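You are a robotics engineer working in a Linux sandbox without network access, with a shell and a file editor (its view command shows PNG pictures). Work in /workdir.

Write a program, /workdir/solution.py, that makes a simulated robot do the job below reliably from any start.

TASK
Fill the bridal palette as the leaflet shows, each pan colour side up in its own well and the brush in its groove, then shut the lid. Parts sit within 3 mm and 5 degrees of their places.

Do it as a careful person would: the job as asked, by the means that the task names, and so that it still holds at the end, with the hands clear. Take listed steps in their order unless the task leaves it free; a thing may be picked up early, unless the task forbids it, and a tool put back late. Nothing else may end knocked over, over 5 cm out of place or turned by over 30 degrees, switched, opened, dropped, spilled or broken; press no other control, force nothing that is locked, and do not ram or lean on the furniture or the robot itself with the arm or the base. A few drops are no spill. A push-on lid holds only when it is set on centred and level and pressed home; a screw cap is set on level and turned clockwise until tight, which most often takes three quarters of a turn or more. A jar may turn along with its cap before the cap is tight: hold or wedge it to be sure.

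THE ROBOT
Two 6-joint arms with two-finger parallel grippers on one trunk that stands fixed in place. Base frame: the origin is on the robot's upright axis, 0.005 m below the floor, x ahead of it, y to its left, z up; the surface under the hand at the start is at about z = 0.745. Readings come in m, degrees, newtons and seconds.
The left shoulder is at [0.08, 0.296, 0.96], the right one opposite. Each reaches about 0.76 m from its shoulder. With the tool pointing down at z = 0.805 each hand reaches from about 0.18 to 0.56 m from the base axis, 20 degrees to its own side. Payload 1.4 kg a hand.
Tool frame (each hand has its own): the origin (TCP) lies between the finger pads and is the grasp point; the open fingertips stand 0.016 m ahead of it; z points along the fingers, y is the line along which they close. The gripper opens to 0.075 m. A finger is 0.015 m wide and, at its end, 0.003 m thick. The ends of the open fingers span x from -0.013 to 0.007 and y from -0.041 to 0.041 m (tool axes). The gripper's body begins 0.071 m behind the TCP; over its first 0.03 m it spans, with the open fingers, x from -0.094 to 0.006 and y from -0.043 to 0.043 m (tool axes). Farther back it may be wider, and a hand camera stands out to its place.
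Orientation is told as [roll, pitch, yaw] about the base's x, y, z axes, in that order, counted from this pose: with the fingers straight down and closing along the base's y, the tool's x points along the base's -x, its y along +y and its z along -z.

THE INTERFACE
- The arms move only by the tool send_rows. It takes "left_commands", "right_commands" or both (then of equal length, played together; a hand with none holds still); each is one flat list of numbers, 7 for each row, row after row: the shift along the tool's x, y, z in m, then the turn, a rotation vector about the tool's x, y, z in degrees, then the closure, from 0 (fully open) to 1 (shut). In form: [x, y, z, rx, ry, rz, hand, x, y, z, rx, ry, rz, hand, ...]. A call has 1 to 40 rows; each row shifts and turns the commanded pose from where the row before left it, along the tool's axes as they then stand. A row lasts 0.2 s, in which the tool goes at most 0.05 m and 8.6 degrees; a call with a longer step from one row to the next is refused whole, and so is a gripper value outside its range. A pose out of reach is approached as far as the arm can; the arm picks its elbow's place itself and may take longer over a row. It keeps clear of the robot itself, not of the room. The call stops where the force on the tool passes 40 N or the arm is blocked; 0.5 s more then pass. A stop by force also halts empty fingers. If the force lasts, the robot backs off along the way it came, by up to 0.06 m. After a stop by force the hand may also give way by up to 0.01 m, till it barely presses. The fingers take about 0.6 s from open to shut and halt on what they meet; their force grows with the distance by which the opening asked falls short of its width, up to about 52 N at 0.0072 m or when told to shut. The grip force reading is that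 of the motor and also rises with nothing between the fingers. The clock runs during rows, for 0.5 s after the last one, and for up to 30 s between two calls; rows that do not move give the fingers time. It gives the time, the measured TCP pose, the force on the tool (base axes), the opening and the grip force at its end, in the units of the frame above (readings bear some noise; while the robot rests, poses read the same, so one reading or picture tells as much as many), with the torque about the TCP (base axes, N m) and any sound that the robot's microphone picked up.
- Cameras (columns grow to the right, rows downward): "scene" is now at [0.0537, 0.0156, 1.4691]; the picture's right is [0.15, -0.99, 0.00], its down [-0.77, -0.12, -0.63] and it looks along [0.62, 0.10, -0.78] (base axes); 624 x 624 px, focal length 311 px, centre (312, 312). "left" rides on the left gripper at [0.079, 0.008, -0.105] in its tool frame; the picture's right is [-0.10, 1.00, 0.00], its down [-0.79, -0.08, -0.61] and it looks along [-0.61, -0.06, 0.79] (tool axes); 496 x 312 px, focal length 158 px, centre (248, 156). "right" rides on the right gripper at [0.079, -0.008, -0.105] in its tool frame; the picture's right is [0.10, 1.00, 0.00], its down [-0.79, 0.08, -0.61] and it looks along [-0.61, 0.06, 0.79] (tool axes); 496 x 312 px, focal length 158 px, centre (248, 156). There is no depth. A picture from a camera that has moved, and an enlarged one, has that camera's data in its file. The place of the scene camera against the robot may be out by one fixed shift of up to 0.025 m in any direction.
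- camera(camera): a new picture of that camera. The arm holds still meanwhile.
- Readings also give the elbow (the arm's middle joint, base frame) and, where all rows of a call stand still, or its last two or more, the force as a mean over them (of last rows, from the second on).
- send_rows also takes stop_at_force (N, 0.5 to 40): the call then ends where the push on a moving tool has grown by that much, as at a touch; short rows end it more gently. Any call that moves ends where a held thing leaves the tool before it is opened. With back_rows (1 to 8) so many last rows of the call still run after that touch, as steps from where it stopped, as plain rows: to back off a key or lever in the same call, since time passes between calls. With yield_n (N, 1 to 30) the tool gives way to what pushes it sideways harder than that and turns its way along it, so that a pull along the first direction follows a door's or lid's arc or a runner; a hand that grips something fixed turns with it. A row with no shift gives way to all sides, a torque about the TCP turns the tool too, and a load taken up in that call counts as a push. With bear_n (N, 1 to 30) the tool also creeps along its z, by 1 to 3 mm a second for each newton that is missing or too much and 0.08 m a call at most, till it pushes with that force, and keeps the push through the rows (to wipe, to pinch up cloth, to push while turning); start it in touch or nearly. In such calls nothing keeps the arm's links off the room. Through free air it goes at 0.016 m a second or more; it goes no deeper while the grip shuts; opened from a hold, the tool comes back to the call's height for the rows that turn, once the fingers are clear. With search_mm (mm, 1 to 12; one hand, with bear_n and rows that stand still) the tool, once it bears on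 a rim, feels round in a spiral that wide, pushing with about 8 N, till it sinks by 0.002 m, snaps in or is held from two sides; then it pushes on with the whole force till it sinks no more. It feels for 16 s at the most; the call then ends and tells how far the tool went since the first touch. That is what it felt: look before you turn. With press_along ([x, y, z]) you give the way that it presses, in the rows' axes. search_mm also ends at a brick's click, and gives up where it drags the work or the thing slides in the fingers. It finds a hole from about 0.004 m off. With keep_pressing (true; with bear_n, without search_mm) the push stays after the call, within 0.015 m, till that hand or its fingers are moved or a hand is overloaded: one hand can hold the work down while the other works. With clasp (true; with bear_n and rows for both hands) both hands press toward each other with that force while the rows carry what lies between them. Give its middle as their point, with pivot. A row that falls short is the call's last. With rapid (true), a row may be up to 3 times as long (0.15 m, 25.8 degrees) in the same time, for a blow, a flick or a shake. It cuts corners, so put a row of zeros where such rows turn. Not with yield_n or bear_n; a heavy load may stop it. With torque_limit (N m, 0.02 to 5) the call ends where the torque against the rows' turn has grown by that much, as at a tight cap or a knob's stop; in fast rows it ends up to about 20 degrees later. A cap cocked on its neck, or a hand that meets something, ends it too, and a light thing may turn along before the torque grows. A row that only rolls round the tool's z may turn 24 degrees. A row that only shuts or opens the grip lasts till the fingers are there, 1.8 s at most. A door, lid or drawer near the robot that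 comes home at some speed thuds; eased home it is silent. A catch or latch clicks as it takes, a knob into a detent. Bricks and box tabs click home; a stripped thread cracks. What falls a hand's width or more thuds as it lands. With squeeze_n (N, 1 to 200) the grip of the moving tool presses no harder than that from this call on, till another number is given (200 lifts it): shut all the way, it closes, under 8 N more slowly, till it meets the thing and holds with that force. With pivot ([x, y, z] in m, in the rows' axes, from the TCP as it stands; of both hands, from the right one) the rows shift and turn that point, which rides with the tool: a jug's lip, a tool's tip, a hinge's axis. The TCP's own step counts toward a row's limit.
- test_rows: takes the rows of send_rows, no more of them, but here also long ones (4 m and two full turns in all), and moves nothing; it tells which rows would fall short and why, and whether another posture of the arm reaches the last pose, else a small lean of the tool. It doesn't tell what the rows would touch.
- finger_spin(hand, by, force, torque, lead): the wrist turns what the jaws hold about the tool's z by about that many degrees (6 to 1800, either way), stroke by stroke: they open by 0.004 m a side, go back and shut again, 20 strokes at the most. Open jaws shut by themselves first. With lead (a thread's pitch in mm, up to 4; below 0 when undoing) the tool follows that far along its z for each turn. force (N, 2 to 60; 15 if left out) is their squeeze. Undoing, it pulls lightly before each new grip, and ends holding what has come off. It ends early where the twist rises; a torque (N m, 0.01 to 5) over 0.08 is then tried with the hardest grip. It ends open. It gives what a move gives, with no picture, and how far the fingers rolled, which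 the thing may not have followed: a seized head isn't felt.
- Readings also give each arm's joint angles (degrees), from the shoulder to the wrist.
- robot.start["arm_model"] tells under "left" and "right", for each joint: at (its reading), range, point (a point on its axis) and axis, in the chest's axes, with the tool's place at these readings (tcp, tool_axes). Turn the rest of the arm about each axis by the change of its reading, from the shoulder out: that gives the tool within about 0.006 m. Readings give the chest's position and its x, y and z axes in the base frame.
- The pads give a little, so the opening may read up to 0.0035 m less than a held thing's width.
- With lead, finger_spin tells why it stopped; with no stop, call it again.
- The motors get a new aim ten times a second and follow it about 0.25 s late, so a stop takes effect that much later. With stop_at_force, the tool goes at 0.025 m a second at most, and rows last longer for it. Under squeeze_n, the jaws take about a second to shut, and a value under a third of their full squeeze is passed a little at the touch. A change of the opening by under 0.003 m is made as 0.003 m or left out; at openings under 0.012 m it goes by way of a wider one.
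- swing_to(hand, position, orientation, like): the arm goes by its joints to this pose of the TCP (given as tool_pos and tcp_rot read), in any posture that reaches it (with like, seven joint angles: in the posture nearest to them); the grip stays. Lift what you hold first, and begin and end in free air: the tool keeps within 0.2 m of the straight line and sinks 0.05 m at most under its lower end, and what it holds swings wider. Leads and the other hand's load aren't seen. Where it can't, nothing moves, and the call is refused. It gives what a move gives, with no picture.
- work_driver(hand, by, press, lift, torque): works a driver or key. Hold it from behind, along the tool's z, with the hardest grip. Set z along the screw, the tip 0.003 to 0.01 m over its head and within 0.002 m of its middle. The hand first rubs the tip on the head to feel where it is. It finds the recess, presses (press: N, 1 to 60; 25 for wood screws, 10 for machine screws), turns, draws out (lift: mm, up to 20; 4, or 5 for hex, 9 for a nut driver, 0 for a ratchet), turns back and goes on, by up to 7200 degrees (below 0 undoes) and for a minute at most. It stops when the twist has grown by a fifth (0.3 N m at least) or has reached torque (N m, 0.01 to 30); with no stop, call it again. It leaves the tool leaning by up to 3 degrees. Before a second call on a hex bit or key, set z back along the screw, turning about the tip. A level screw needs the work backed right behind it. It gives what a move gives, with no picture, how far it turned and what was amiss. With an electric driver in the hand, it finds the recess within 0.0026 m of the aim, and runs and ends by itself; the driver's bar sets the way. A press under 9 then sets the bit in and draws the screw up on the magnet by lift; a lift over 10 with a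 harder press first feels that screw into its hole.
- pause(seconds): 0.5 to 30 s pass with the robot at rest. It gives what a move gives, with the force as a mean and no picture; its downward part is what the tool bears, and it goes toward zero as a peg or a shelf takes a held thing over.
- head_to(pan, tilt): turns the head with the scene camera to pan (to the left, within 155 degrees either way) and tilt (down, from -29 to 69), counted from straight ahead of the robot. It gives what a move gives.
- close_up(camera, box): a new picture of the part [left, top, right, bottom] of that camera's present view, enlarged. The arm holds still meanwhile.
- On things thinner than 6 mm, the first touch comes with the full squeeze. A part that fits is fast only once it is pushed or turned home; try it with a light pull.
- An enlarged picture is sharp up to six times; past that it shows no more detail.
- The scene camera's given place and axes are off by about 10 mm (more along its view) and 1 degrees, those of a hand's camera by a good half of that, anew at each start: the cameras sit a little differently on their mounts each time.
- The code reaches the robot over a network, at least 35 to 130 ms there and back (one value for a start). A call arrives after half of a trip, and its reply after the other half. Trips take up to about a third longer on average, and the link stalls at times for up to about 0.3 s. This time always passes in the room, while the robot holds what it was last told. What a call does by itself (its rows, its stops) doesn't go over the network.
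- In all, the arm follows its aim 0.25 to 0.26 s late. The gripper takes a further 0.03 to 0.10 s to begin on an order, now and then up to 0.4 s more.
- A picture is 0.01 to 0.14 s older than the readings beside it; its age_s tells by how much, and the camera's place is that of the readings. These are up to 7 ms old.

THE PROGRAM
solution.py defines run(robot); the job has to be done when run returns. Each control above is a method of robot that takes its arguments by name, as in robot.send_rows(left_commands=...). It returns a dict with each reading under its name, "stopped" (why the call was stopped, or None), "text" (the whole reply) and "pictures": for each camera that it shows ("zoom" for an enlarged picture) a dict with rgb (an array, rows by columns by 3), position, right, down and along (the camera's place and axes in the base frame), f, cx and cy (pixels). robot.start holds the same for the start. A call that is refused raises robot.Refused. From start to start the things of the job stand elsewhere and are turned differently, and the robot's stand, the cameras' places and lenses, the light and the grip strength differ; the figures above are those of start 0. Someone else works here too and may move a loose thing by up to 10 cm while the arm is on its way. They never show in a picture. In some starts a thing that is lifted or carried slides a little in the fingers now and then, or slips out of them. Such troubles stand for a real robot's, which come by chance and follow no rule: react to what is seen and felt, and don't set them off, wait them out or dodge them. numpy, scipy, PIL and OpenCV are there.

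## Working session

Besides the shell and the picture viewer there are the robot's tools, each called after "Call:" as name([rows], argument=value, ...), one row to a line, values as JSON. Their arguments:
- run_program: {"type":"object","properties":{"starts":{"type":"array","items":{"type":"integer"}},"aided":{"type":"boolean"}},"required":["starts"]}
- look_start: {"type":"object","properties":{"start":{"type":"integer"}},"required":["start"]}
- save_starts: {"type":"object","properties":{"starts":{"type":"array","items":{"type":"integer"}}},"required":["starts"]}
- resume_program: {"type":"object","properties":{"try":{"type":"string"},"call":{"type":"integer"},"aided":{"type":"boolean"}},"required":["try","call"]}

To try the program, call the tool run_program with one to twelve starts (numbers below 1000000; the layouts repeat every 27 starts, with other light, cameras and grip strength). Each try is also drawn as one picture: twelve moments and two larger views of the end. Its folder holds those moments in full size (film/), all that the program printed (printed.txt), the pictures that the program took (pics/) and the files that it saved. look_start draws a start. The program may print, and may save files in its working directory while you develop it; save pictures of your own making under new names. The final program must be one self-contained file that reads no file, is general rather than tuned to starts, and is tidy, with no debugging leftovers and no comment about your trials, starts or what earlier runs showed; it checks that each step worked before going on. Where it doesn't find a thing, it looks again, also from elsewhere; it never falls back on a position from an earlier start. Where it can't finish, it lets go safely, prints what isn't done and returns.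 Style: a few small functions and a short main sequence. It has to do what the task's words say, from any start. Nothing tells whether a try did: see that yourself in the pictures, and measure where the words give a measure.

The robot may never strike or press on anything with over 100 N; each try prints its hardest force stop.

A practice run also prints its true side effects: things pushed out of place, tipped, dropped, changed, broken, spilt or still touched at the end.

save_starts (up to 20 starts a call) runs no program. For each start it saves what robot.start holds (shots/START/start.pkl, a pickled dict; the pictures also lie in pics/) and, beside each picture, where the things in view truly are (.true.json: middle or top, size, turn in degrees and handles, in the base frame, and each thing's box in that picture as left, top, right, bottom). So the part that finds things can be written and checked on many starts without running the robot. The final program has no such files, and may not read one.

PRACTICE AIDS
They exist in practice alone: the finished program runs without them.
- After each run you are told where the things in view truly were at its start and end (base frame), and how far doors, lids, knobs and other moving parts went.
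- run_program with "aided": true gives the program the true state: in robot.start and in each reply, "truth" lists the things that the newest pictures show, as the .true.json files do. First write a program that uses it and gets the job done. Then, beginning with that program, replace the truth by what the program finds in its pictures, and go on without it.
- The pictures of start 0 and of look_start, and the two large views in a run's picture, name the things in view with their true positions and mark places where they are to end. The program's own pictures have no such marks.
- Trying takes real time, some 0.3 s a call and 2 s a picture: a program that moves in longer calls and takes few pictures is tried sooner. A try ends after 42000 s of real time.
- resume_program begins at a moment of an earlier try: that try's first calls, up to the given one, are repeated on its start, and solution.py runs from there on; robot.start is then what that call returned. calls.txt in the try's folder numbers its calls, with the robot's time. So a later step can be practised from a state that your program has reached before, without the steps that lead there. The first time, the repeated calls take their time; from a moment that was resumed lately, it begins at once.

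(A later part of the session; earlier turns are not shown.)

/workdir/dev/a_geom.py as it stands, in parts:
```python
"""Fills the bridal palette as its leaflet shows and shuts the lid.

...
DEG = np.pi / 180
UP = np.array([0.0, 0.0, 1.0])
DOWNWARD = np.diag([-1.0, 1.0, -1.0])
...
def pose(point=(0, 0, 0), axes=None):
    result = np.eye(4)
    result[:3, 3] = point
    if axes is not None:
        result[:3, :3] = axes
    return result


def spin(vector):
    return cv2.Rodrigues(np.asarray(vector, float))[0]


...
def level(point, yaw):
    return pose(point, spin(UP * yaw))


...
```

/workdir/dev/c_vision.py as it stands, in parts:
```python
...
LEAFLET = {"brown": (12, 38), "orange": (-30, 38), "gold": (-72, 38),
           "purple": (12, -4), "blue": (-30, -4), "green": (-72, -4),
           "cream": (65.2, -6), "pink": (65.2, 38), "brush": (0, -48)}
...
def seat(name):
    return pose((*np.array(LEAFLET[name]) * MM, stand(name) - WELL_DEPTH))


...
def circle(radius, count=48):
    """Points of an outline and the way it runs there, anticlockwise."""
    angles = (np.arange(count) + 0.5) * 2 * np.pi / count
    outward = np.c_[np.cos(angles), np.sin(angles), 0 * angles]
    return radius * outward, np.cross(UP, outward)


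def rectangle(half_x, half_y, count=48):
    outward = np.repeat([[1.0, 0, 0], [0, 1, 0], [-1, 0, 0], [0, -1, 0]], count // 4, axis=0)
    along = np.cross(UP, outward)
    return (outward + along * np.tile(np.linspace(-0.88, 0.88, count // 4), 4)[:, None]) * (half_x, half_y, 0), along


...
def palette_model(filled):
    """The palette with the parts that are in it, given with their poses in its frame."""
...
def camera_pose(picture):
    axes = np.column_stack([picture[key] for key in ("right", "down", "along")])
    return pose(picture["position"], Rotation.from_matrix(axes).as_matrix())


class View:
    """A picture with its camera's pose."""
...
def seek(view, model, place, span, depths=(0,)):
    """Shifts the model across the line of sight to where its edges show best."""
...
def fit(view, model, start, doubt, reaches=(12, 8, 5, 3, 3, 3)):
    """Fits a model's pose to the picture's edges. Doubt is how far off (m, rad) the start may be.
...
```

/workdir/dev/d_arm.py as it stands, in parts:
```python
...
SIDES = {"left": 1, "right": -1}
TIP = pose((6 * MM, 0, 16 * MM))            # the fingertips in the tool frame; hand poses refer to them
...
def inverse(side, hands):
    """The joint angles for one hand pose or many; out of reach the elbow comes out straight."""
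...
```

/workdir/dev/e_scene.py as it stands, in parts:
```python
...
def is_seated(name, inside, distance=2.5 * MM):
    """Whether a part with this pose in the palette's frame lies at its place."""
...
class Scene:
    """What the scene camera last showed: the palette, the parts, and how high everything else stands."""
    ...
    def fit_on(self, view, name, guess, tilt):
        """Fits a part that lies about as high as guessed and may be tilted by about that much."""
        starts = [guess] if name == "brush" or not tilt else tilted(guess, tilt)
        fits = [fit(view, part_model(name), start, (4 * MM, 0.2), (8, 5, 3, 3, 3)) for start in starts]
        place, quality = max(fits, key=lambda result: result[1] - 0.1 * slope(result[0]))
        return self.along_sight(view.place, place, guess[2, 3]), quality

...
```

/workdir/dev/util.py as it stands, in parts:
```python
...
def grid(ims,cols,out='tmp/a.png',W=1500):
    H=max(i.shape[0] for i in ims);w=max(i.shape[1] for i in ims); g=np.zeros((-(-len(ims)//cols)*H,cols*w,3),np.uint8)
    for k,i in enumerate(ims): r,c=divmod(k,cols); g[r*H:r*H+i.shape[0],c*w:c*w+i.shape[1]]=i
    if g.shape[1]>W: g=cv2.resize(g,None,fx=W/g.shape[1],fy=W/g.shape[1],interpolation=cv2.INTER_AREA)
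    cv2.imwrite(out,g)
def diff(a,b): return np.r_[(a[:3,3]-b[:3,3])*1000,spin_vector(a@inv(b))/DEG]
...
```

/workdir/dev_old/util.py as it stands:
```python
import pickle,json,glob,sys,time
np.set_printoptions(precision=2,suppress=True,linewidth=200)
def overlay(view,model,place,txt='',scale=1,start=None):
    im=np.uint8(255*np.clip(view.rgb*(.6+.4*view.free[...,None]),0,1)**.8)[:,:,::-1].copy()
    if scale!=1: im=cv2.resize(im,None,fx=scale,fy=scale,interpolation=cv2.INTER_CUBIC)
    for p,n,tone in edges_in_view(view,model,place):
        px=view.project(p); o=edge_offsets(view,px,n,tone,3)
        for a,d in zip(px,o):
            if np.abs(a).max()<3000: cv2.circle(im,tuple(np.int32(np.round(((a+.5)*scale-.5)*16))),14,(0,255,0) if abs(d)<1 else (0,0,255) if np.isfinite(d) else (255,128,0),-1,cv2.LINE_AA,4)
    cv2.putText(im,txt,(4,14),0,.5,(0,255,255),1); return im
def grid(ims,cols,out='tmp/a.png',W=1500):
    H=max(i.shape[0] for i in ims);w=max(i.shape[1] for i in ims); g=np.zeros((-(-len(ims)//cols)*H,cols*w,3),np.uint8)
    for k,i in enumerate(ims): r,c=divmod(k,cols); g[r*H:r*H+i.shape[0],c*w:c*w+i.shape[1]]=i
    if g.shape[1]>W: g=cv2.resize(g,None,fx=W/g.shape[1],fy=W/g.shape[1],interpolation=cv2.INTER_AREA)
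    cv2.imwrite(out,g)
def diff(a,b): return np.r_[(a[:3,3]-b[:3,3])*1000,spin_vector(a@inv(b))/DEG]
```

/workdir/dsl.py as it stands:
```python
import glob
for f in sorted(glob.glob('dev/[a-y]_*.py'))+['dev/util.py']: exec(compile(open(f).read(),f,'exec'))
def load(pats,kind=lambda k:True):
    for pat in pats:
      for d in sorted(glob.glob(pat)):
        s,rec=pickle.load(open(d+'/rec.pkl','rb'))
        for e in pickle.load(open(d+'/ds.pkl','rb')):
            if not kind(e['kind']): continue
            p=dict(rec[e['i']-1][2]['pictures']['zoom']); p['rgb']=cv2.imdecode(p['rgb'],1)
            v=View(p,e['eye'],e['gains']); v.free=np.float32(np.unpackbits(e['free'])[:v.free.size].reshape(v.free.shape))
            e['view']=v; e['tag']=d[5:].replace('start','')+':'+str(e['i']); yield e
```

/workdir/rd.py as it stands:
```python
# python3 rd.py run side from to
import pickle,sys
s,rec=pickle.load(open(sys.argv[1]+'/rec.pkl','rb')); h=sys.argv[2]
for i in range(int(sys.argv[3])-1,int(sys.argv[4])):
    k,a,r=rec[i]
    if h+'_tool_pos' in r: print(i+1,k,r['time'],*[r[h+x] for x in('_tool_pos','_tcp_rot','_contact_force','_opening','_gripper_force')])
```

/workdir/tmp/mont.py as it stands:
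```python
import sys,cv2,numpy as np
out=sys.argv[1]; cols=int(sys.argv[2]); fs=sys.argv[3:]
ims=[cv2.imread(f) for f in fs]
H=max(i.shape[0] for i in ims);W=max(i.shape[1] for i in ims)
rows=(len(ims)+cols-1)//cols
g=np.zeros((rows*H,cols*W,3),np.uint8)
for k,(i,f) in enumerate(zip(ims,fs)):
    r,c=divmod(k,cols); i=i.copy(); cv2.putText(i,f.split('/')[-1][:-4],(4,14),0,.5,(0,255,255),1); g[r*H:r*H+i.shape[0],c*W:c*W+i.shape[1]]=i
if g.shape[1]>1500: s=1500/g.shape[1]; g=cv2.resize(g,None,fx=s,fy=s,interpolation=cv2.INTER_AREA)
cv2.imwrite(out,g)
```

```bash
cd /workdir
cat > t.sh <<'E'
#!/bin/sh
# t.sh run from to : trace lines
awk -F'[][]' -v a=$2 -v b=$3 '$2>=a && $2<=b' runs/$1/trace.txt | sed 's/  */ /g' | cut -c1-${4:-150}
E
chmod +x t.sh; ./t.sh 015_start1 312 348; python3 rd.py runs/015_start1 right 328 348
```

```text
[312] survey pal [0.374, 0.068, 0.78] -89.65 missing [] filled 6 [('green', [-0.2, -0.2], 0)] TRUE cream [-4.1 -1.9 6. ] 0
[312] PART cream
[312] travel right [0.366, -0.002, 0.857] yaw 88 lean 8 strain 0.14
[314] part q 0.95 corr [ 1.7 0.7 -0.4 10.6 7. 3.1] tilt 1.2 tip [-0.07 -0.83 67.97]
[316] part q 0.89 corr [-0.6 1.4 -1.8 0.8 -0.3 -0.6] tilt 1.5 tip [ 3.6 -0.94 22.85]
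[318] part q 0.88 corr [ 0.5 0.3 0.4 -0.9 0.1 0.1] tilt 1.1 tip [ 2.56 -0.02 -3.29]
[320] part q 0.76 corr [ 0.1 -2.5 1.7 -1. -0.1 0.3] tilt 1.2 tip [-2.69 -4.95 -9.88]
[322] part q 0.76 corr [ 0.5 0.6 0.9 -0.1 -0.3 -0.2] tilt 1.0 tip [ 3.46 -3.07 -3.18]
[324] part q 0.84 corr [-0.5 -0.7 1. 2.6 0.4 0.2] tilt 2.1 tip [ 4.9 -0.1 -4.36]
[328] part q 0.91 corr [ 4.8 -2.7 -3.9 10.6 0.1 -0.2] tilt 12.9 tip [-0.29 4.75 0.35]
[328] hold 35.10 [ 4.68 -0.24 -0.93] part-seat [-3.67 4.17 30.28] tilt 12.9 yaw 0.0
[328] lay_in
[328] travel right [0.369, 0.007, 0.831] yaw 91 lean 3 strain 0.19
[330] pal q 0.78 corr [-1.3 0.6 0.5 0.5 -0.6 -0.9] part-seat [-6.39 -0.25 50.52] tilt 1.4 yaw -1.1
[332] part q 0.66 corr [-0.5 2.1 -3.1 -4.1 0.9 0.5] tilt 3.6 tip [0.26 2.59 2.45]
[332] hold 35.10 [2.71 0.35 2.3 ] part-seat [-6.84 1.27 21.42] tilt 3.6 yaw 0.5
[333] pal q 0.90 corr [-0.9 1.7 0.5 -0.1 -0.2 -0.1] part-seat [-8.59 0.4 21.97] tilt 3.6 yaw 0.3
[335] pal q 0.93 corr [-0.3 -0.6 -0.4 -0.2 0.1 0.1] part-seat [-7.2 2.3 13.04] tilt 0.9 yaw 0.5
[337] pal q 0.89 corr [-0.1 0.1 0. -0. -0.1 -0. ] part-seat [-7.4 2.33 12.38] tilt 1.1 yaw 0.5
[339] pal q 0.89 corr [ 0. 0.2 0.4 -0. 0.1 -0. ] part-seat [-5.74 2.07 10.14] tilt 0.8 yaw 0.3
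[341] pal q 0.85 corr [ 0.1 0. -0.3 -0.4 0.2 0.1] part-seat [-5.67 2.1 10.24] tilt 0.5 yaw 0.4
[343] pal q 0.89 corr [-0.2 -0.6 0.3 0.3 -0.4 0. ] part-seat [-6.11 2.27 11.33] tilt 1.5 yaw 0.4
[345] pal q 0.96 corr [ 0.4 -0.2 0.6 0.1 -0.1 0. ] part-seat [-6.29 2.25 4.33] tilt 1.3 yaw 0.4
[348] let_go moved [ 4.5 7.1 56.1 0.6 -0.7 0.1] 40.00 TRUE cream [-6.2 2. 6. ] 3
329 send_rows 445.1 [0.3757, 0.0031, 0.8183] [-2.0, -1.2, 90.1] [-4.7, -3.8, 0.3] 0.0351 16.1
331 send_rows 447.2 [0.3777, 0.0015, 0.7923] [-1.4, -0.9, 91.2] [-1.4, -0.5, 1.1] 0.0351 16.7
334 send_rows 449.3 [0.3796, -0.0007, 0.7843] [-2.5, -5.1, 91.3] [3.3, 4.0, -1.2] 0.0351 16.3
336 send_rows 451.0 [0.3797, -0.0006, 0.7836] [-2.6, -5.2, 91.4] [4.3, 4.6, -1.7] 0.0351 16.5
338 send_rows 452.6 [0.3795, -0.0025, 0.781] [-2.4, -5.2, 91.2] [2.2, 2.0, -0.8] 0.0351 16.8
340 send_rows 454.3 [0.3794, -0.0026, 0.7814] [-2.4, -5.3, 91.2] [2.8, 3.1, -1.8] 0.0351 16.7
342 send_rows 456.0 [0.3797, -0.0017, 0.7823] [-2.7, -5.8, 91.2] [3.0, 3.6, -2.2] 0.0351 16.0
344 send_rows 457.9 [0.3793, -0.0012, 0.7747] [-2.5, -5.5, 91.2] [-2.5, -2.1, 2.3] 0.0351 16.9
346 send_rows 459.0 [0.3794, 0.0013, 0.7764] [-2.8, -5.7, 91.5] [-2.0, -2.6, -1.1] 0.0351 16.5
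347 send_rows 460.2 [0.3809, 0.0029, 0.7778] [-3.0, -5.9, 91.3] [-1.9, -2.1, -0.9] 0.04 0.0
348 send_rows 462.5 [0.3836, 0.0057, 0.8308] [-3.2, -6.1, 91.4] [-0.2, -1.1, -3.2] 0.04 0.1
```

```bash
cd /workdir && cat > tmp/pl.py <<'E'
import sys; sys.path.insert(0,'.')
from dsl import *
P=lambda p,o:pose(p,Rotation.from_euler('xyz',o,degrees=True).as_matrix()@DOWNWARD)
def moves(d):
    s,rec=pickle.load(open(d+'/rec.pkl','rb')); cmd={}; last={}; D={h:[] for h in SIDES}
    for i,(k,a,r) in enumerate(rec):
        if k=='swing_to': cmd[a['hand']]=P(a['position'],a['orientation'])
        for h in SIDES:
            if h+'_tool_pos' not in r: continue
            q=inverse(h,P(r[h+'_tool_pos'],r[h+'_tcp_rot'])@TIP)
            if k=='send_rows' and h+'_commands' in a and h in cmd:
                C=[inverse(h,cmd[h]@TIP)]
                for row in np.reshape(a[h+'_commands'],(-1,7)): cmd[h]=cmd[h]@pose(row[:3],spin(row[3:6]*DEG)); C.append(inverse(h,cmd[h]@TIP))
                if r['stopped'] or 'out of reach' in r['text']: del cmd[h]; continue
                D[h].append(dict(i=i+1,q0=last[h]/DEG,q=q/DEG,C=np.array(C)/DEG))
            last[h]=q
    return D
if __name__=='__main__':
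  A={}
  for d in sys.argv[1:]:
    for h,M in moves(d).items():
        A[d[5:],h]=M
        M=[m for m in M if len(m['C'])>4]
        e=np.array([m['C'][-1]-m['q'] for m in M]); dr=np.array([m['C'][-1]-m['C'][-4] for m in M]); mv=np.array([m['q']-m['q0'] for m in M])
        print(d[9:],h[0],' | '.join('%+.2f±%.2f %+.2f±%.2f'%tuple(x for s in(1,-1) for v in [e[(dr[:,j]*s>.03)&(mv[:,j]*s>.3),j]] for x in(np.median(v),1.48*np.median(np.abs(v-np.median(v))))) for j in range(6)))
  pickle.dump(A,open('tmp/moves.pkl','wb'))
E
python3 tmp/pl.py runs/015_*
```

```text
start0 l +0.27±0.13 -0.37±0.12 | +1.39±0.26 -1.32±0.49 | +0.72±0.31 -0.87±0.30 | +0.30±0.17 -0.91±0.41 | +0.55±0.09 -0.50±0.19 | +0.50±0.26 -0.31±0.15
start0 r +0.32±0.18 -0.32±0.09 | +1.14±0.24 -1.34±0.38 | +0.57±0.17 -0.90±0.22 | +0.70±0.13 -0.76±0.46 | +0.74±0.15 -0.61±0.19 | +0.72±0.15 -0.70±0.09
start1 l +0.24±0.10 -0.45±0.27 | +1.24±0.27 -1.50±0.42 | +0.61±0.31 -0.82±0.30 | +0.40±0.25 -0.83±0.33 | +0.49±0.11 -0.68±0.16 | +0.49±0.11 -0.54±0.17
start1 r +0.04±0.08 -0.64±0.14 | +1.21±0.21 -1.74±0.18 | +1.37±0.74 -0.15±0.49 | +0.56±0.42 -0.72±0.44 | +0.59±0.24 -0.92±0.27 | +0.20±0.21 -0.86±0.17
start22 l +0.27±0.15 -0.40±0.16 | +1.65±0.38 -1.50±0.41 | +0.41±0.43 -0.98±0.78 | +0.47±0.59 -0.74±0.27 | +0.55±0.11 -0.49±0.24 | +0.21±0.20 -0.64±0.18
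start22 r +0.41±0.13 -0.23±0.18 | +0.96±0.29 -1.75±0.36 | +0.83±0.30 -0.56±0.35 | +0.58±0.26 -0.82±0.34 | +0.65±0.15 -0.58±0.18 | +0.98±0.17 -0.50±0.36
start6 l +0.46±0.14 -0.42±0.15 | +0.98±0.32 -1.93±0.38 | +0.80±0.26 -0.68±0.26 | +0.52±0.18 -0.92±0.22 | +0.71±0.18 -0.70±0.16 | +0.75±0.23 -0.70±0.10
start6 r +0.34±0.14 -0.36±0.09 | +1.34±0.26 -1.58±0.30 | +0.57±0.37 -0.99±0.31 | +0.73±0.23 -0.89±0.47 | +0.62±0.23 -0.70±0.17 | +0.55±0.21 -0.50±0.15
```

```bash
cd /workdir && cat > tmp/pl2.py <<'E'
import pickle,numpy as np,cv2,sys
A=pickle.load(open('tmp/moves.pkl','rb')); W=np.array([.34,1.4,.75,.7,.65,.55]); rows=[]
for key,M in A.items():
    row=[]
    for j in range(6):
        im=np.full((120,250,3),255,np.uint8); cv2.line(im,(0,60),(250,60),(190,190,190)); cv2.rectangle(im,(0,0),(250,120),(0,0,0))
        for m in M:
            if len(m['C'])<5: continue
            dr=m['C'][-1,j]-m['C'][-4,j]; s=np.sign(dr)
            if abs(dr)>.02 and (m['q']-m['q0'])[j]*s>.15: cv2.circle(im,(int(m['i']/3),int(60-40*(m['C'][-1,j]-m['q'][j]-s*W[j]))),1,(0,0,255) if s>0 else (255,0,0),-1)
        cv2.putText(im,f'{key[0][4:]} {key[1][0]} j{j}',(3,12),0,.4,(0,0,0)); row.append(im)
    rows.append(np.hstack(row))
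cv2.imwrite('tmp/a.png',np.vstack(rows))
E
rm -f tmp/a.png; python3 tmp/pl2.py
```

```text
(no output)
```

View /workdir/tmp/a.png

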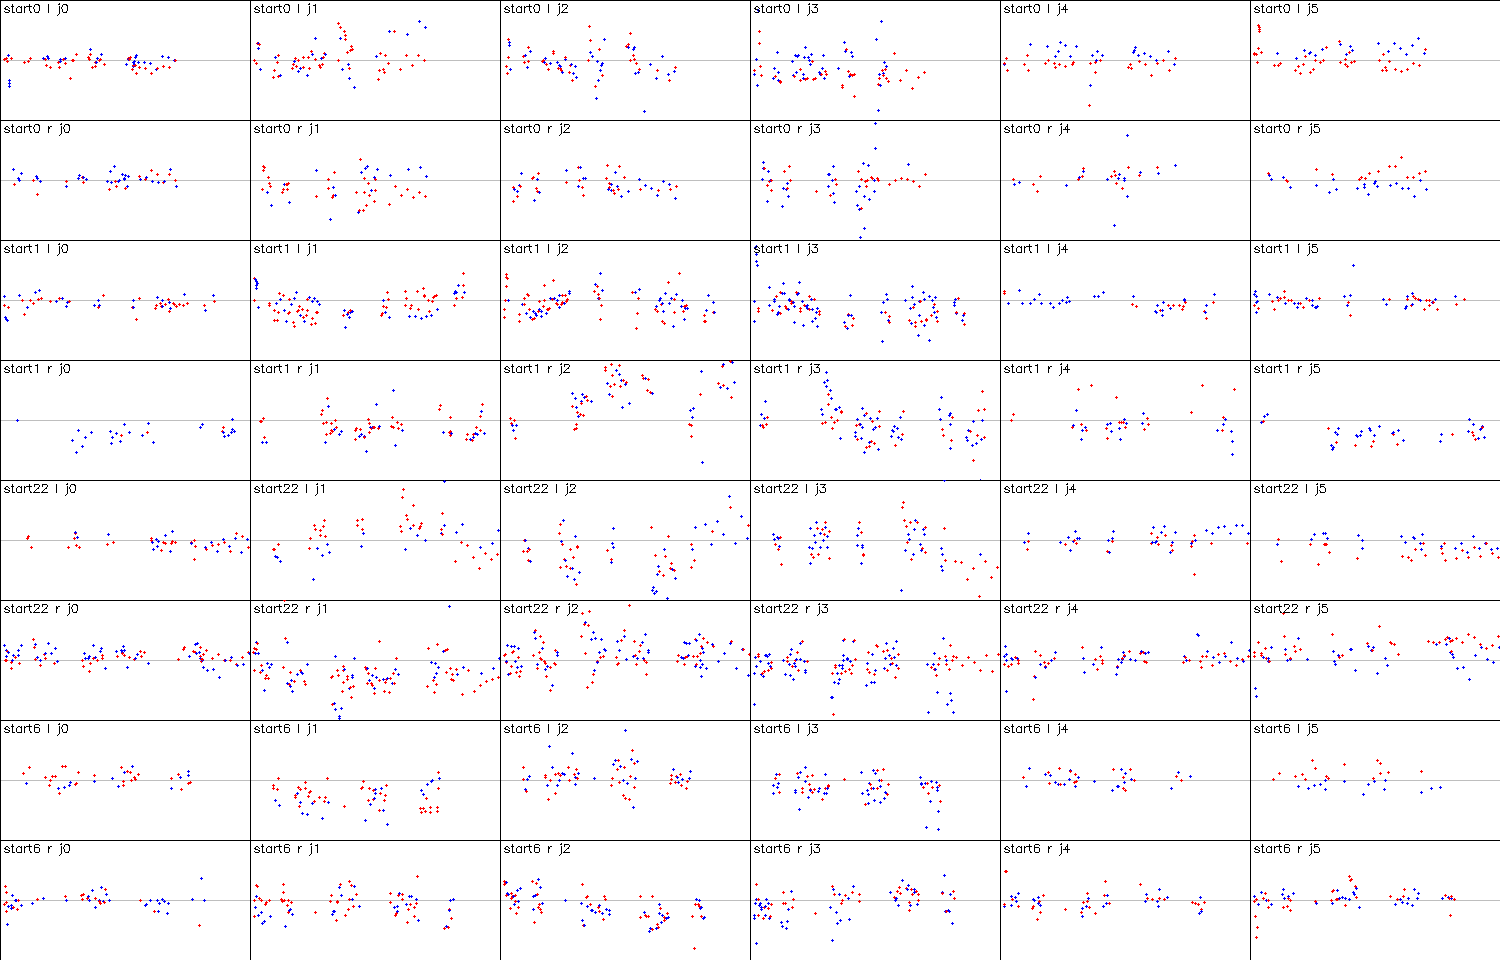

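```bash
cd /workdir && ./t.sh 015_start22 416 446 130| grep -v survey; ls runs/015_start22/d4[1-4]*.jpg | tr '\n' ' '; rm -f tmp/a.png; python3 - <<'E'
from dsl import *
s,rec=pickle.load(open('runs/015_start22/rec.pkl','rb'))
g=lambda i:cv2.imdecode(rec[i-1][2]['pictures']['zoom']['rgb'],1)[:,:,::-1]
f=sorted(glob.glob('runs/015_start22/d4[1-4]*_brush.jpg'))
ims=[g(448)[230:542,60:556],g(570)[230:542,60:556],g(416)[230:542,60:556]]+[cv2.imread(x) for x in (f[0],f[-2],f[-1],'runs/015_start22/d504_pal.jpg','runs/015_start1/d584_pal.jpg','runs/015_start1/d592_pal.jpg')]
grid(ims,3)
E
```

```text
[416] PART brush
[416] travel right [0.445, -0.395, 0.835] yaw 93 lean 3 strain 1.11
[418] part q 1.00 corr [-11.6 -3.6 11.7 -10.2 -0.6 -0.3] tilt 7.1 tip [15.37 2.23 53.73]
[420] part q 0.99 corr [ 1.3 1.1 2.1 -1.1 -0.2 -0.9] tilt 8.3 tip [-0.5 -2.48 17. ]
[422] part q 0.86 corr [ 0.9 3.4 -1.4 0.8 0. 0. ] tilt 7.4 tip [ 0.69 -6.74 -1.78]
[424] part q 0.84 corr [-0.1 0.9 0. 0.3 0. 0.1] tilt 7.1 tip [ 1.14 -2.9 -2.65]
[428] part q 0.88 corr [ 0.4 -0.7 -0.7 0.5 0. -0.1] tilt 6.7 tip [ 0.37 -2.96 -1.45]
[428] hold 10.90 [-2.76 0.25 -1.82] part-seat [243.48 121.35 23.52] tilt 6.7 yaw 5.6
[428] lay_in
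[428] travel right [0.342, -0.148, 0.814] yaw 87 lean 1 strain 0.15
[430] pal q 0.62 corr [-5.6 3. 8.6 3.6 -1.7 -0.4] part-seat [-3.44 -5.61 52.12] tilt 4.0 yaw -0.1
[432] part q 0.85 corr [-0. -0.6 1. -0.7 0. 0.3] tilt 0.4 tip [ 0.12 -2.15 -2.84]
[432] hold 10.90 [-2.13 0.23 -2.86] part-seat [-1.03 2.17 22.57] tilt 0.4 yaw 0.4
[433] pal q 0.71 corr [ 0.1 -0.4 2.5 -0. 1.4 -0.1] part-seat [-0.68 2.39 25.07] tilt 1.2 yaw 0.3
[435] pal q 0.68 corr [ 0.4 -0.5 -0.4 -0.2 -0.2 0.1] part-seat [2.11 0.48 5.34] tilt 0.5 yaw 0.3
[437] pal q 0.71 corr [-0.3 -0.3 -0.6 -0.1 0.1 -0.1] part-seat [-1.97 3.53 10.66] tilt 0.4 yaw 0.0
[439] pal q 0.69 corr [-0.3 0.5 -0.3 0. -0.1 -0.1] part-seat [0.6 0.37 6.97] tilt 0.3 yaw -0.0
[441] pal q 0.68 corr [ 0. 0.3 1.2 0.2 -0.1 0.2] part-seat [0.9 0.62 5.26] tilt 0.6 yaw 0.1
[444] let_go moved [ 1.8 -0.3 52.2 0.1 -0.1 -0.1] 15.80 TRUE brush [-0.5 0.9 3. ] 8
runs/015_start22/d416_map.jpg runs/015_start22/d418_brush.jpg runs/015_start22/d420_brush.jpg runs/015_start22/d422_brush.jpg runs/015_start22/d424_brush.jpg runs/015_start22/d428_brush.jpg runs/015_start22/d430_pal.jpg runs/015_start22/d432_brush.jpg runs/015_start22/d433_pal.jpg runs/015_start22/d435_pal.jpg runs/015_start22/d437_pal.jpg runs/015_start22/d439_pal.jpg runs/015_start22/d441_pal.jpg runs/015_start22/d448_map.jpg 
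```

View /workdir/tmp/a.png

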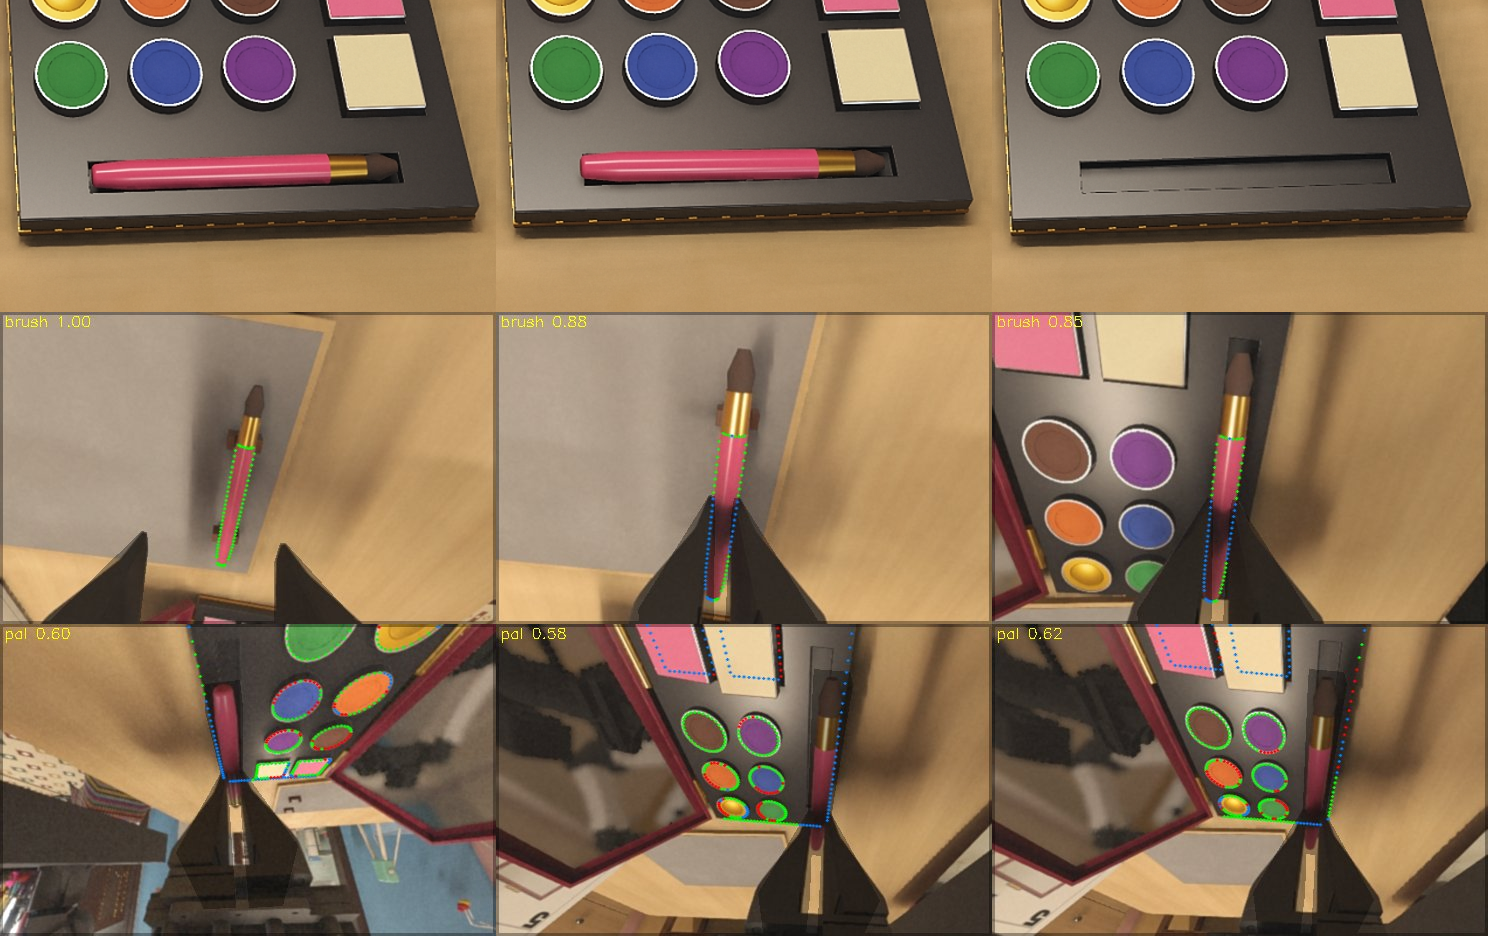

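```bash
cd /workdir && cat > tmp/seat.py <<'E'
# re-evaluates the scene camera's seated check against the truth: seat.py NAME|all runs...
import sys; sys.path.insert(0,'.')
from dsl import *
tr=lambda *a:None
def pic(r): p=dict(r['pictures']['zoom']); p['rgb']=cv2.imdecode(p['rgb'],1); return p
for d in sys.argv[2:]:
    s,rec=pickle.load(open(d+'/rec.pkl','rb'))
    class R: start=s
    sc=Scene(R); L=open(d+'/trace.txt').read().split('\n'); prev=None
    for l in L:
        if ' survey ' not in l or 'TRUE' not in l: continue
        i=int(l[1:l.index(']')]); n=l.split('TRUE')[1].split()[0]; T=np.array(l.split('TRUE')[1].split('[')[1].split(']')[0].split(),float)
        if sys.argv[1] not in(n,'all') or norm(T)>15: continue
        r=rec[i-1][2]; p=pic(r); v=View(p,camera_pose(p),sc.camera.gains); t=[x for x in r['truth'] if x['name']=='bridal palette'][0]
        P=level(np.array(t['centre'])+UP*.008,t['yaw']*DEG); k=int(l.split('filled')[1].split()[0])
        m=palette_model({x:seat(x) for x in list(LEAFLET)[:k]})
        P=seek(v,m,P,.04,np.linspace(-.04,.04,5)); P,q=fit(v,m,P,(.03,.1))
        X,qq=sc.fit_on(v,n,P@seat(n),8*DEG); e=inv(P@seat(n))@X
        print(d[9:],i,n,f'{q:.2f} {qq:.2f}',diff(e,pose()).round(1),is_seated(n,inv(P)@X),'TRUE',T)
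E
python3 tmp/seat.py brush runs/015_*; python3 tmp/seat.py pink runs/015_*;  python3 tmp/seat.py cream runs/015_*
```

```text
start0 369 brush 0.82 0.69 [-2.1  0.8  0.   0.2  0.5  0.5] True TRUE [-2.2  0.   2. ]
start22 448 brush 0.85 0.93 [0.4 0.1 0.  0.4 3.5 1.7] False TRUE [-0.5 -0.1  0. ]
start22 486 brush 0.86 0.70 [-0.3 -0.4 -0.  -1.   3.5  1.7] False TRUE [-0.5 -0.1  0. ]
start22 530 brush 0.85 0.84 [-0.3 -0.1 -0.  -0.7  4.5  2.3] False TRUE [-0.5 -0.1  0. ]
start22 570 brush 0.84 0.91 [-2.7  0.2 -0.  -0.1  2.3  0.3] True TRUE [-3.4 -1.2  2. ]
start0 316 pink 0.83 0.98 [-0.7 -0.4 -0.   2.8  0.1  0.3] True TRUE [-0.6  0.5  0. ]
start1 422 pink 0.62 1.00 [ -0.8   1.1   0.  -10.8   0.2  -0.1] False TRUE [-1.2 -1.   3. ]
start1 462 pink 0.73 0.00 [ 0.  0.  0. -0.  0.  0.] True TRUE [-8.2  5.   6. ]
start1 500 pink 0.68 0.96 [-3.2  0.6 -0.   1.4 -0.1  0.1] False TRUE [-3.2 -3.   6. ]
start1 532 pink 0.68 0.97 [-2.9  1.1 -0.   1.3  0.  -0.1] False TRUE [-3.2 -3.   6. ]
start1 566 pink 0.67 1.00 [ -0.3   1.3   0.  -10.9  -0.2  -0.6] False TRUE [-0.2 -2.   3. ]
start1 590 pink 0.66 1.00 [ -0.3   1.3   0.  -10.9  -0.1  -0.6] False TRUE [-0.2 -2.   3. ]
start1 598 pink 0.67 1.00 [ -0.3   1.3   0.  -10.9  -0.1  -0.6] False TRUE [-0.2 -2.   3. ]
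start22 384 pink 0.78 0.94 [  2.8   1.5   0.1   0.5 -11.2  -0.2] False TRUE [ 2.9 -0.4  3. ]
start22 416 pink 0.84 0.92 [ 0.4 -0.1  0.  -0.1 -1.2 -0.3] True TRUE [-0.1 -0.5  0. ]
start6 417 pink 0.67 1.00 [ -0.6   2.    0.  -10.4  -1.    0.2] False TRUE [-0.2 -0.8  3. ]
start6 453 pink 0.67 1.00 [ -0.2   1.6   0.  -10.7  -0.2   0.3] False TRUE [-0.2 -0.8  3. ]
start6 489 pink 0.69 1.00 [ 0.3  1.4  0.  -0.2 -0.7 -0.1] True TRUE [-0.5  1.2  0. ]
start0 261 cream 0.79 1.00 [-0.1  1.2  0.  12.  -0.6  0.1] False TRUE [-0.3  0.7  3. ]
start0 280 cream 0.90 1.00 [-0.1  0.   0.   2.5  0.4  0.2] True TRUE [-0.4  1.3  0. ]
start1 278 cream 0.70 0.95 [-3.3  0.9 -0.   1.  10.1 -2.8] False TRUE [-4.1  0.1  3. ]
start1 312 cream 0.67 1.00 [-3.8  0.2 -0.   4.2  0.2  0.5] False TRUE [-4.1 -1.9  6. ]
start1 352 cream 0.70 0.46 [ -1.    2.    0.  -19.4  -1.1  -0.8] False TRUE [-8.2  4.   6. ]
start1 392 cream 0.69 0.65 [-0.9  5.7  0.   5.7  2.1  0.5] False TRUE [-5.2  3.   6. ]
start1 687 cream 0.64 0.36 [-0.9 -4.7 -0.  -4.8  4.6 -0.6] False TRUE [-8.2  7.   6. ]
start22 318 cream 0.87 1.00 [ 0.4 -0.7 -0.   2.2 -0.5  0.4] True TRUE [ 0.2 -0.6  0. ]
start6 292 cream 0.69 0.98 [ 0.1  5.5 -0.  18.2  0.4  1. ] False TRUE [0.4 5.  4. ]
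start6 332 cream 0.75 1.00 [  1.9   0.7   0.    2.8 -10.6   0.6] False TRUE [2.  0.1 3. ]
start6 366 cream 0.74 1.00 [-0.8 -0.9 -0.   1.6 -0.9  0. ] True TRUE [-1.  -0.2  0. ]
start6 385 cream 0.74 1.00 [-0.9 -0.9 -0.   1.6 -0.8  0.1] True TRUE [-1.  -0.2  0. ]
```

```bash
cd /workdir && for a in "22 97 111" "22 242 256" "6 367 381" "0 262 276"; do set -- $a; ./t.sh 015_start$1 $2 $3 100 | tail -6|head -5; python3 rd.py runs/015_start$1 $( [ $1 = 22 ] && echo right || echo left) $(($3-3)) $3; done; rm -f tmp/a.png; python3 tmp/mont.py tmp/a.png 3 runs/015_start22/d108_gold.jpg runs/015_start22/d253_cream.jpg runs/015_start6/d378_pink.jpg runs/015_start0/d273_cream.jpg runs/015_start22/d104_gold.jpg runs/015_start6/d374_pink.jpg
```

```text
[102] part q 0.57 corr [-11.7 -2.7 14.6 -2.2 3.4 -0.7] tilt 10.3 tip [-2.93 -7.59 8.86]
[104] part q 0.51 corr [ 0.1 -1. -0.9 7.8 -2.8 1.1] tilt 6.6 tip [ 3.56 -5.02 11.99]
[106] part q 0.61 corr [-4.6 -4.6 7.3 -6.1 7.3 -1.2] tilt 8.0 tip [ 9.05 -2.09 2.04]
[108] part q 0.55 corr [-2.1 3. 0. -0.9 -1. 0.3] tilt 8.8 tip [11.55 -3.9 3.6 ]
[111] hold 0.00 None 
109 send_rows 142.7 [0.5703, -0.3207, 0.7732] [-8.0, -18.9, 6.2] [-0.1, 0.1, 0.4] 0.0501 0.0
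110 send_rows 146.6 [0.5704, -0.3211, 0.7732] [-8.0, -18.9, 6.1] [0.8, -0.6, 0.6] 0.0 8.0
111 send_rows 148.4 [0.5704, -0.3214, 0.7969] [-8.0, -18.8, 6.1] [0.3, -0.7, -3.6] 0.0 7.9
[247] part q 0.77 corr [-30.8 18.5 7.5 -4.5 2. -20.5] tilt 17.0 tip [ 30.93 -16.97 -11.39]
[249] part q 0.63 corr [17.4 7.5 -1.6 0.7 -0. 1.6] tilt 17.0 tip [-13.37 -6.69 -1.6 ]
[251] part q 0.85 corr [ 15.8 -19.7 -3.4 -0.2 -2.3 7. ] tilt 14.7 tip [-13.68 22.25 0.09]
[253] part q 0.50 corr [11.5 8.5 -1.5 -1.1 -1. -6. ] tilt 13.8 tip [-14.93 -11.24 -7.92]
[256] hold 0.30 None 
254 send_rows 325.2 [0.677, -0.455, 0.7725] [-15.2, -48.3, -35.4] [-1.8, 0.3, 0.3] 0.054 0.1
255 send_rows 329.4 [0.6771, -0.4554, 0.7728] [-15.2, -48.4, -35.5] [-1.2, 0.7, -1.2] 0.0003 0.0
256 send_rows 331.1 [0.6784, -0.455, 0.7952] [-15.2, -48.4, -35.4] [0.9, 0.2, -2.6] 0.0003 0.1
[372] part q 1.00 corr [-0.3 -0. -1.3 0.1 -0.2 0.2] tilt 1.4 tip [-6.97 0.56 -8.97]
[374] part q 1.00 corr [-0.4 -3.3 2.2 0. -0.2 -0.3] tilt 1.3 tip [-5.49 0.88 -8.92]
[376] part q 1.00 corr [-0.2 -0.1 0.2 0.1 -0.1 0. ] tilt 1.2 tip [-4.96 0.95 -8.96]
[378] part q 0.91 corr [-0.2 -0.4 0. -0.1 0.2 0.1] tilt 1.3 tip [ 2.96 -2.25 2.78]
[381] hold 0.00 None 
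379 send_rows 478.1 [0.6326, 0.0994, 0.7873] [-0.8, -31.8, 3.5] [-5.3, 3.0, 0.2] 0.0551 0.1
380 send_rows 481.6 [0.6337, 0.0988, 0.79] [-0.9, -32.0, 3.6] [-2.6, 1.4, 0.5] 0.0 9.5
381 send_rows 483.6 [0.6351, 0.1007, 0.8143] [-0.9, -32.1, 3.6] [-1.4, 1.5, -0.7] 0.0 8.8
[267] part q 0.61 corr [ 1.1 2.1 0.1 -2.4 1.2 -1.5] tilt 8.6 tip [-4.82 5.56 -0.52]
[269] part q 0.73 corr [ 0.6 -3.4 -0.9 5.4 -0.6 1.6] tilt 9.4 tip [-4.84 8.59 -0.95]
[271] part q 0.98 corr [-1.2 -0.7 0.9 -1.8 0.1 -0.2] tilt 8.9 tip [-4.8 7.76 -0.05]
[273] part q 0.99 corr [ 1.7 1.2 0.6 -0.3 0.1 0.1] tilt 8.8 tip [-4.84 7.51 0.13]
[276] hold 0.00 None 
274 send_rows 336.7 [0.3747, -0.031, 0.7858] [10.5, -12.5, -93.3] [0.7, -1.4, 1.6] 0.0551 0.1
275 send_rows 340.2 [0.3725, -0.0308, 0.787] [9.9, -12.5, -93.2] [0.0, -0.7, -0.6] 0.0 0.1
276 send_rows 342.0 [0.371, -0.031, 0.8139] [9.7, -12.3, -93.3] [0.1, 0.3, -2.9] 0.0 0.2
```

View /workdir/tmp/a.png

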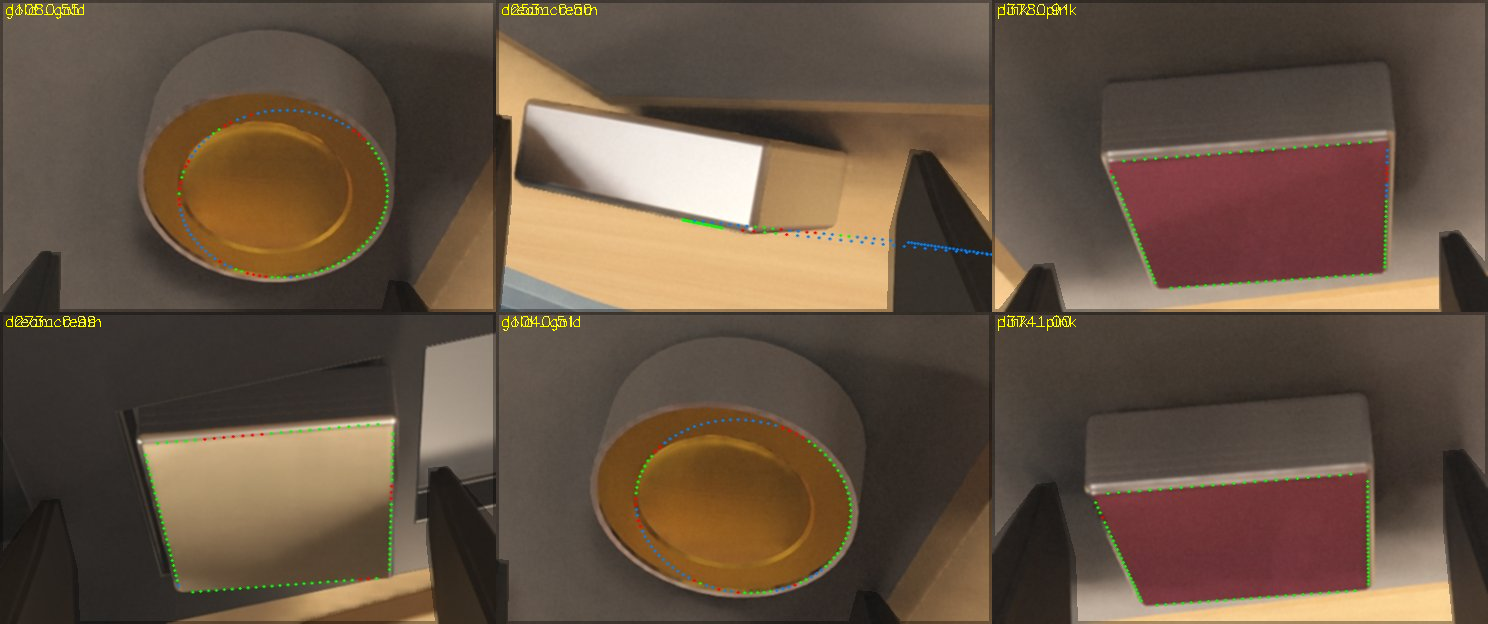

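```bash
cd /workdir && python3 - <<'E'
import pickle,numpy as np
np.set_printoptions(precision=2,suppress=True,linewidth=200)
A=pickle.load(open('tmp/moves.pkl','rb'))
for m in A['015_start1','right']:
    if 48<m['i']<236 and len(m['C'])>4: print(m['i'],len(m['C']),m['C'][-1]-m['q'],np.sign(m['C'][-1]-m['C'][-4]).astype(int),m['C'].min(0).round()[[2,3]],m['C'].max(0).round()[[1,3]])
s,rec=pickle.load(open('runs/015_start1/rec.pkl','rb'))
print([j['range'] for j in s['arm_model']['right']['joints']] if 'joints' in s['arm_model']['right'] else s['arm_model']['right'].keys())
print(rec[211][2]['text'][:900])
E
```

```text
50 9 [ 0.07 -1.96 -0.9   0.58  0.03  0.06] [-1 -1 -1  1 -1 -1] [63. 41.] [57. 50.]
51 22 [-0.35  0.83 -1.2   0.75  0.74 -0.42] [-1  1 -1  1  1 -1] [43. 50.] [51. 72.]
212 26 [-0.27  1.64 -0.66  1.28 -1.01 -0.99] [-1  1 -1  1 -1 -1] [52. 27.] [62. 67.]
214 7 [-0.78  1.54  1.08 -0.44 -0.94 -0.27] [-1  1  1 -1 -1 -1] [48. 27.] [69. 34.]
216 8 [-0.85  1.65 -0.09 -0.56  0.46 -0.98] [-1  1 -1 -1  1 -1] [49. 26.] [72. 27.]
218 6 [-0.82  1.67  1.08  0.62 -0.76 -0.9 ] [-1  1  1  1 -1 -1] [49. 26.] [72. 27.]
220 5 [-0.78  1.31  1.49 -1.15 -0.79 -0.81] [-1  1  1 -1 -1 -1] [51. 26.] [72. 27.]
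222 5 [-0.75  1.51  0.51  0.25  0.4  -0.74] [-1  1  1 -1  1 -1] [51. 25.] [72. 26.]
226 7 [-0.03 -1.96 -0.21  0.64 -0.07 -0.08] [-1 -1 -1  1 -1 -1] [48. 25.] [70. 30.]
228 21 [-0.62  1.14  0.63  0.15  0.37 -1.2 ] [ 1  1  1 -1  1  1] [48. -4.] [66. 40.]
229 9 [-1.16  1.03  0.54  0.5  -1.06 -1.25] [-1  1  1 -1 -1 -1] [138. -10.] [27. -4.]
230 6 [-1.09  1.34 -0.43  1.04 -0.42 -1.17] [-1  1 -1  1 -1 -1] [137. -10.] [28. -9.]
231 7 [-1.07  1.95  0.94  0.29  1.1  -1.25] [-1  1  1 -1  1 -1] [137. -12.] [29. -9.]
234 9 [-0.38 -1.06 -0.67  1.34  0.14 -0.38] [-1 -1 -1  1  1 -1] [135. -12.] [27.  1.]
235 23 [-0.6   1.92 -2.39  1.1   1.42  0.33] [-1  1 -1  1  1  1] [106.   1.] [15. 67.]
dict_keys(['at', 'range', 'point', 'axis', 'slides', 'tcp', 'tool_axes'])
time: 293.1
left_tool_pos: [0.2555, 0.4803, 0.9349]
left_tcp_rot: [-0.4, 0.7, 0.0]
left_contact_force: [-2.5, -3.3, -1.7]
left_mean force: [-2.74, -3.0, -1.48]
left_torque: [-0.02, -0.06, 0.02]
left_opening: 0.036
left_gripper_force: 0.0
left_joint angles: [-36.9, 7.7, 0.0, 106.8, 66.3, 90.1, -37.0]
left_elbow: [0.1038, 0.3329, 1.2219]
right_tool_pos: [0.6236, -0.0703, 0.8362]
right_tcp_rot: [-6.2, -40.8, 63.4]
right_contact_force: [-10.7, -2.2, -0.7]
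right_mean force: [-9.45, -2.8, -0.1]
right_torque: [0.0, -0.04, -0.1]
right_opening: 0.0748
right_gripper_force: 0.1
right_joint angles: [18.4, 60.5, 0.0, 52.3, 31.8, 67.4, -35.5]
right_elbow: [0.297, -0.2209, 1.09]
right joints allow a turn about the tool's z of: [160.0, -80.0]
chest position: [-0.0001, 0.0, 0.96]
chest axes: [[1.0, 0.0, 0.0], [0.0, 1.0, 0.0], [0.0, 0.0, 1.0]]
head pan, tilt: [8.9, 61.8]
```

```bash
cd /workdir && cat > tmp/pl3.py <<'E'
import sys; sys.path.insert(0,'.')
src=open('tmp/pl.py').read().split("if __name__")[0]
for name,new in [('s0','pose(row[:3],'),('s.25','pose(spin(row[3:6]*DEG*.25)@row[:3],'),('s.5','pose(spin(row[3:6]*DEG*.5)@row[:3],'),('r4','pose(row[:3].round(4),')]:
    exec(src.replace('pose(row[:3],',new)); S=[]; C=[]; W=[]
    for d in sys.argv[1:]:
      for h,M in moves(d).items():
        M=[m for m in M if len(m['C'])>4]
        e=np.array([m['C'][-1]-m['q'] for m in M]); dr=np.array([m['C'][-1]-m['C'][-4] for m in M]); mv=np.array([m['q']-m['q0'] for m in M])
        V=[[e[(dr[:,j]*s>.03)&(mv[:,j]*s>.3),j] for s in(1,-1)] for j in range(6)]
        S.append([np.mean([np.mean(np.minimum(1,np.abs(v-np.median(v)))) for v in vv]) for vv in V]); C.append([(np.median(a)+np.median(b))/2 for a,b in V]); W.append([(np.median(a)-np.median(b))/2 for a,b in V])
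    print(name,'scatter',(100*np.mean(S,0)).round(),'centre',np.mean(C,0),np.std(C,0),'width',np.mean(W,0),np.std(W,0))
E
python3 tmp/pl3.py runs/015_*
```

```text
s0 scatter [12. 26. 29. 28. 18. 15.] centre [-0.05 -0.17 -0.   -0.15 -0.02 -0.02] [0.11 0.18 0.27 0.08 0.07 0.17] width [0.35 1.41 0.74 0.68 0.63 0.57] [0.04 0.1  0.03 0.07 0.08 0.12]
s.25 scatter [85. 89. 90. 83. 50. 85.] centre [ 0.59 -9.18  8.54  0.14 -0.09  0.36] [3.13 2.52 2.67 1.31 0.77 2.79] width [ 3.38  0.74 -0.11  1.2   0.38  2.47] [2.42 1.05 1.28 0.41 0.31 1.19]
s.5 scatter [91. 92. 94. 89. 70. 89.] centre [  0.59 -17.01  13.76   1.7   -0.27   0.3 ] [7.82 5.33 3.96 3.46 1.48 6.49] width [ 6.62 -0.25  0.13  0.64  0.05  4.74] [4.45 2.24 1.9  0.96 0.67 2.71]
r4 scatter [11. 24. 26. 27. 18. 14.] centre [-0.03 -0.19 -0.06 -0.08 -0.01 -0.01] [0.11 0.07 0.18 0.1  0.07 0.15] width [0.34 1.4  0.74 0.67 0.63 0.55] [0.04 0.09 0.03 0.05 0.08 0.09]
```

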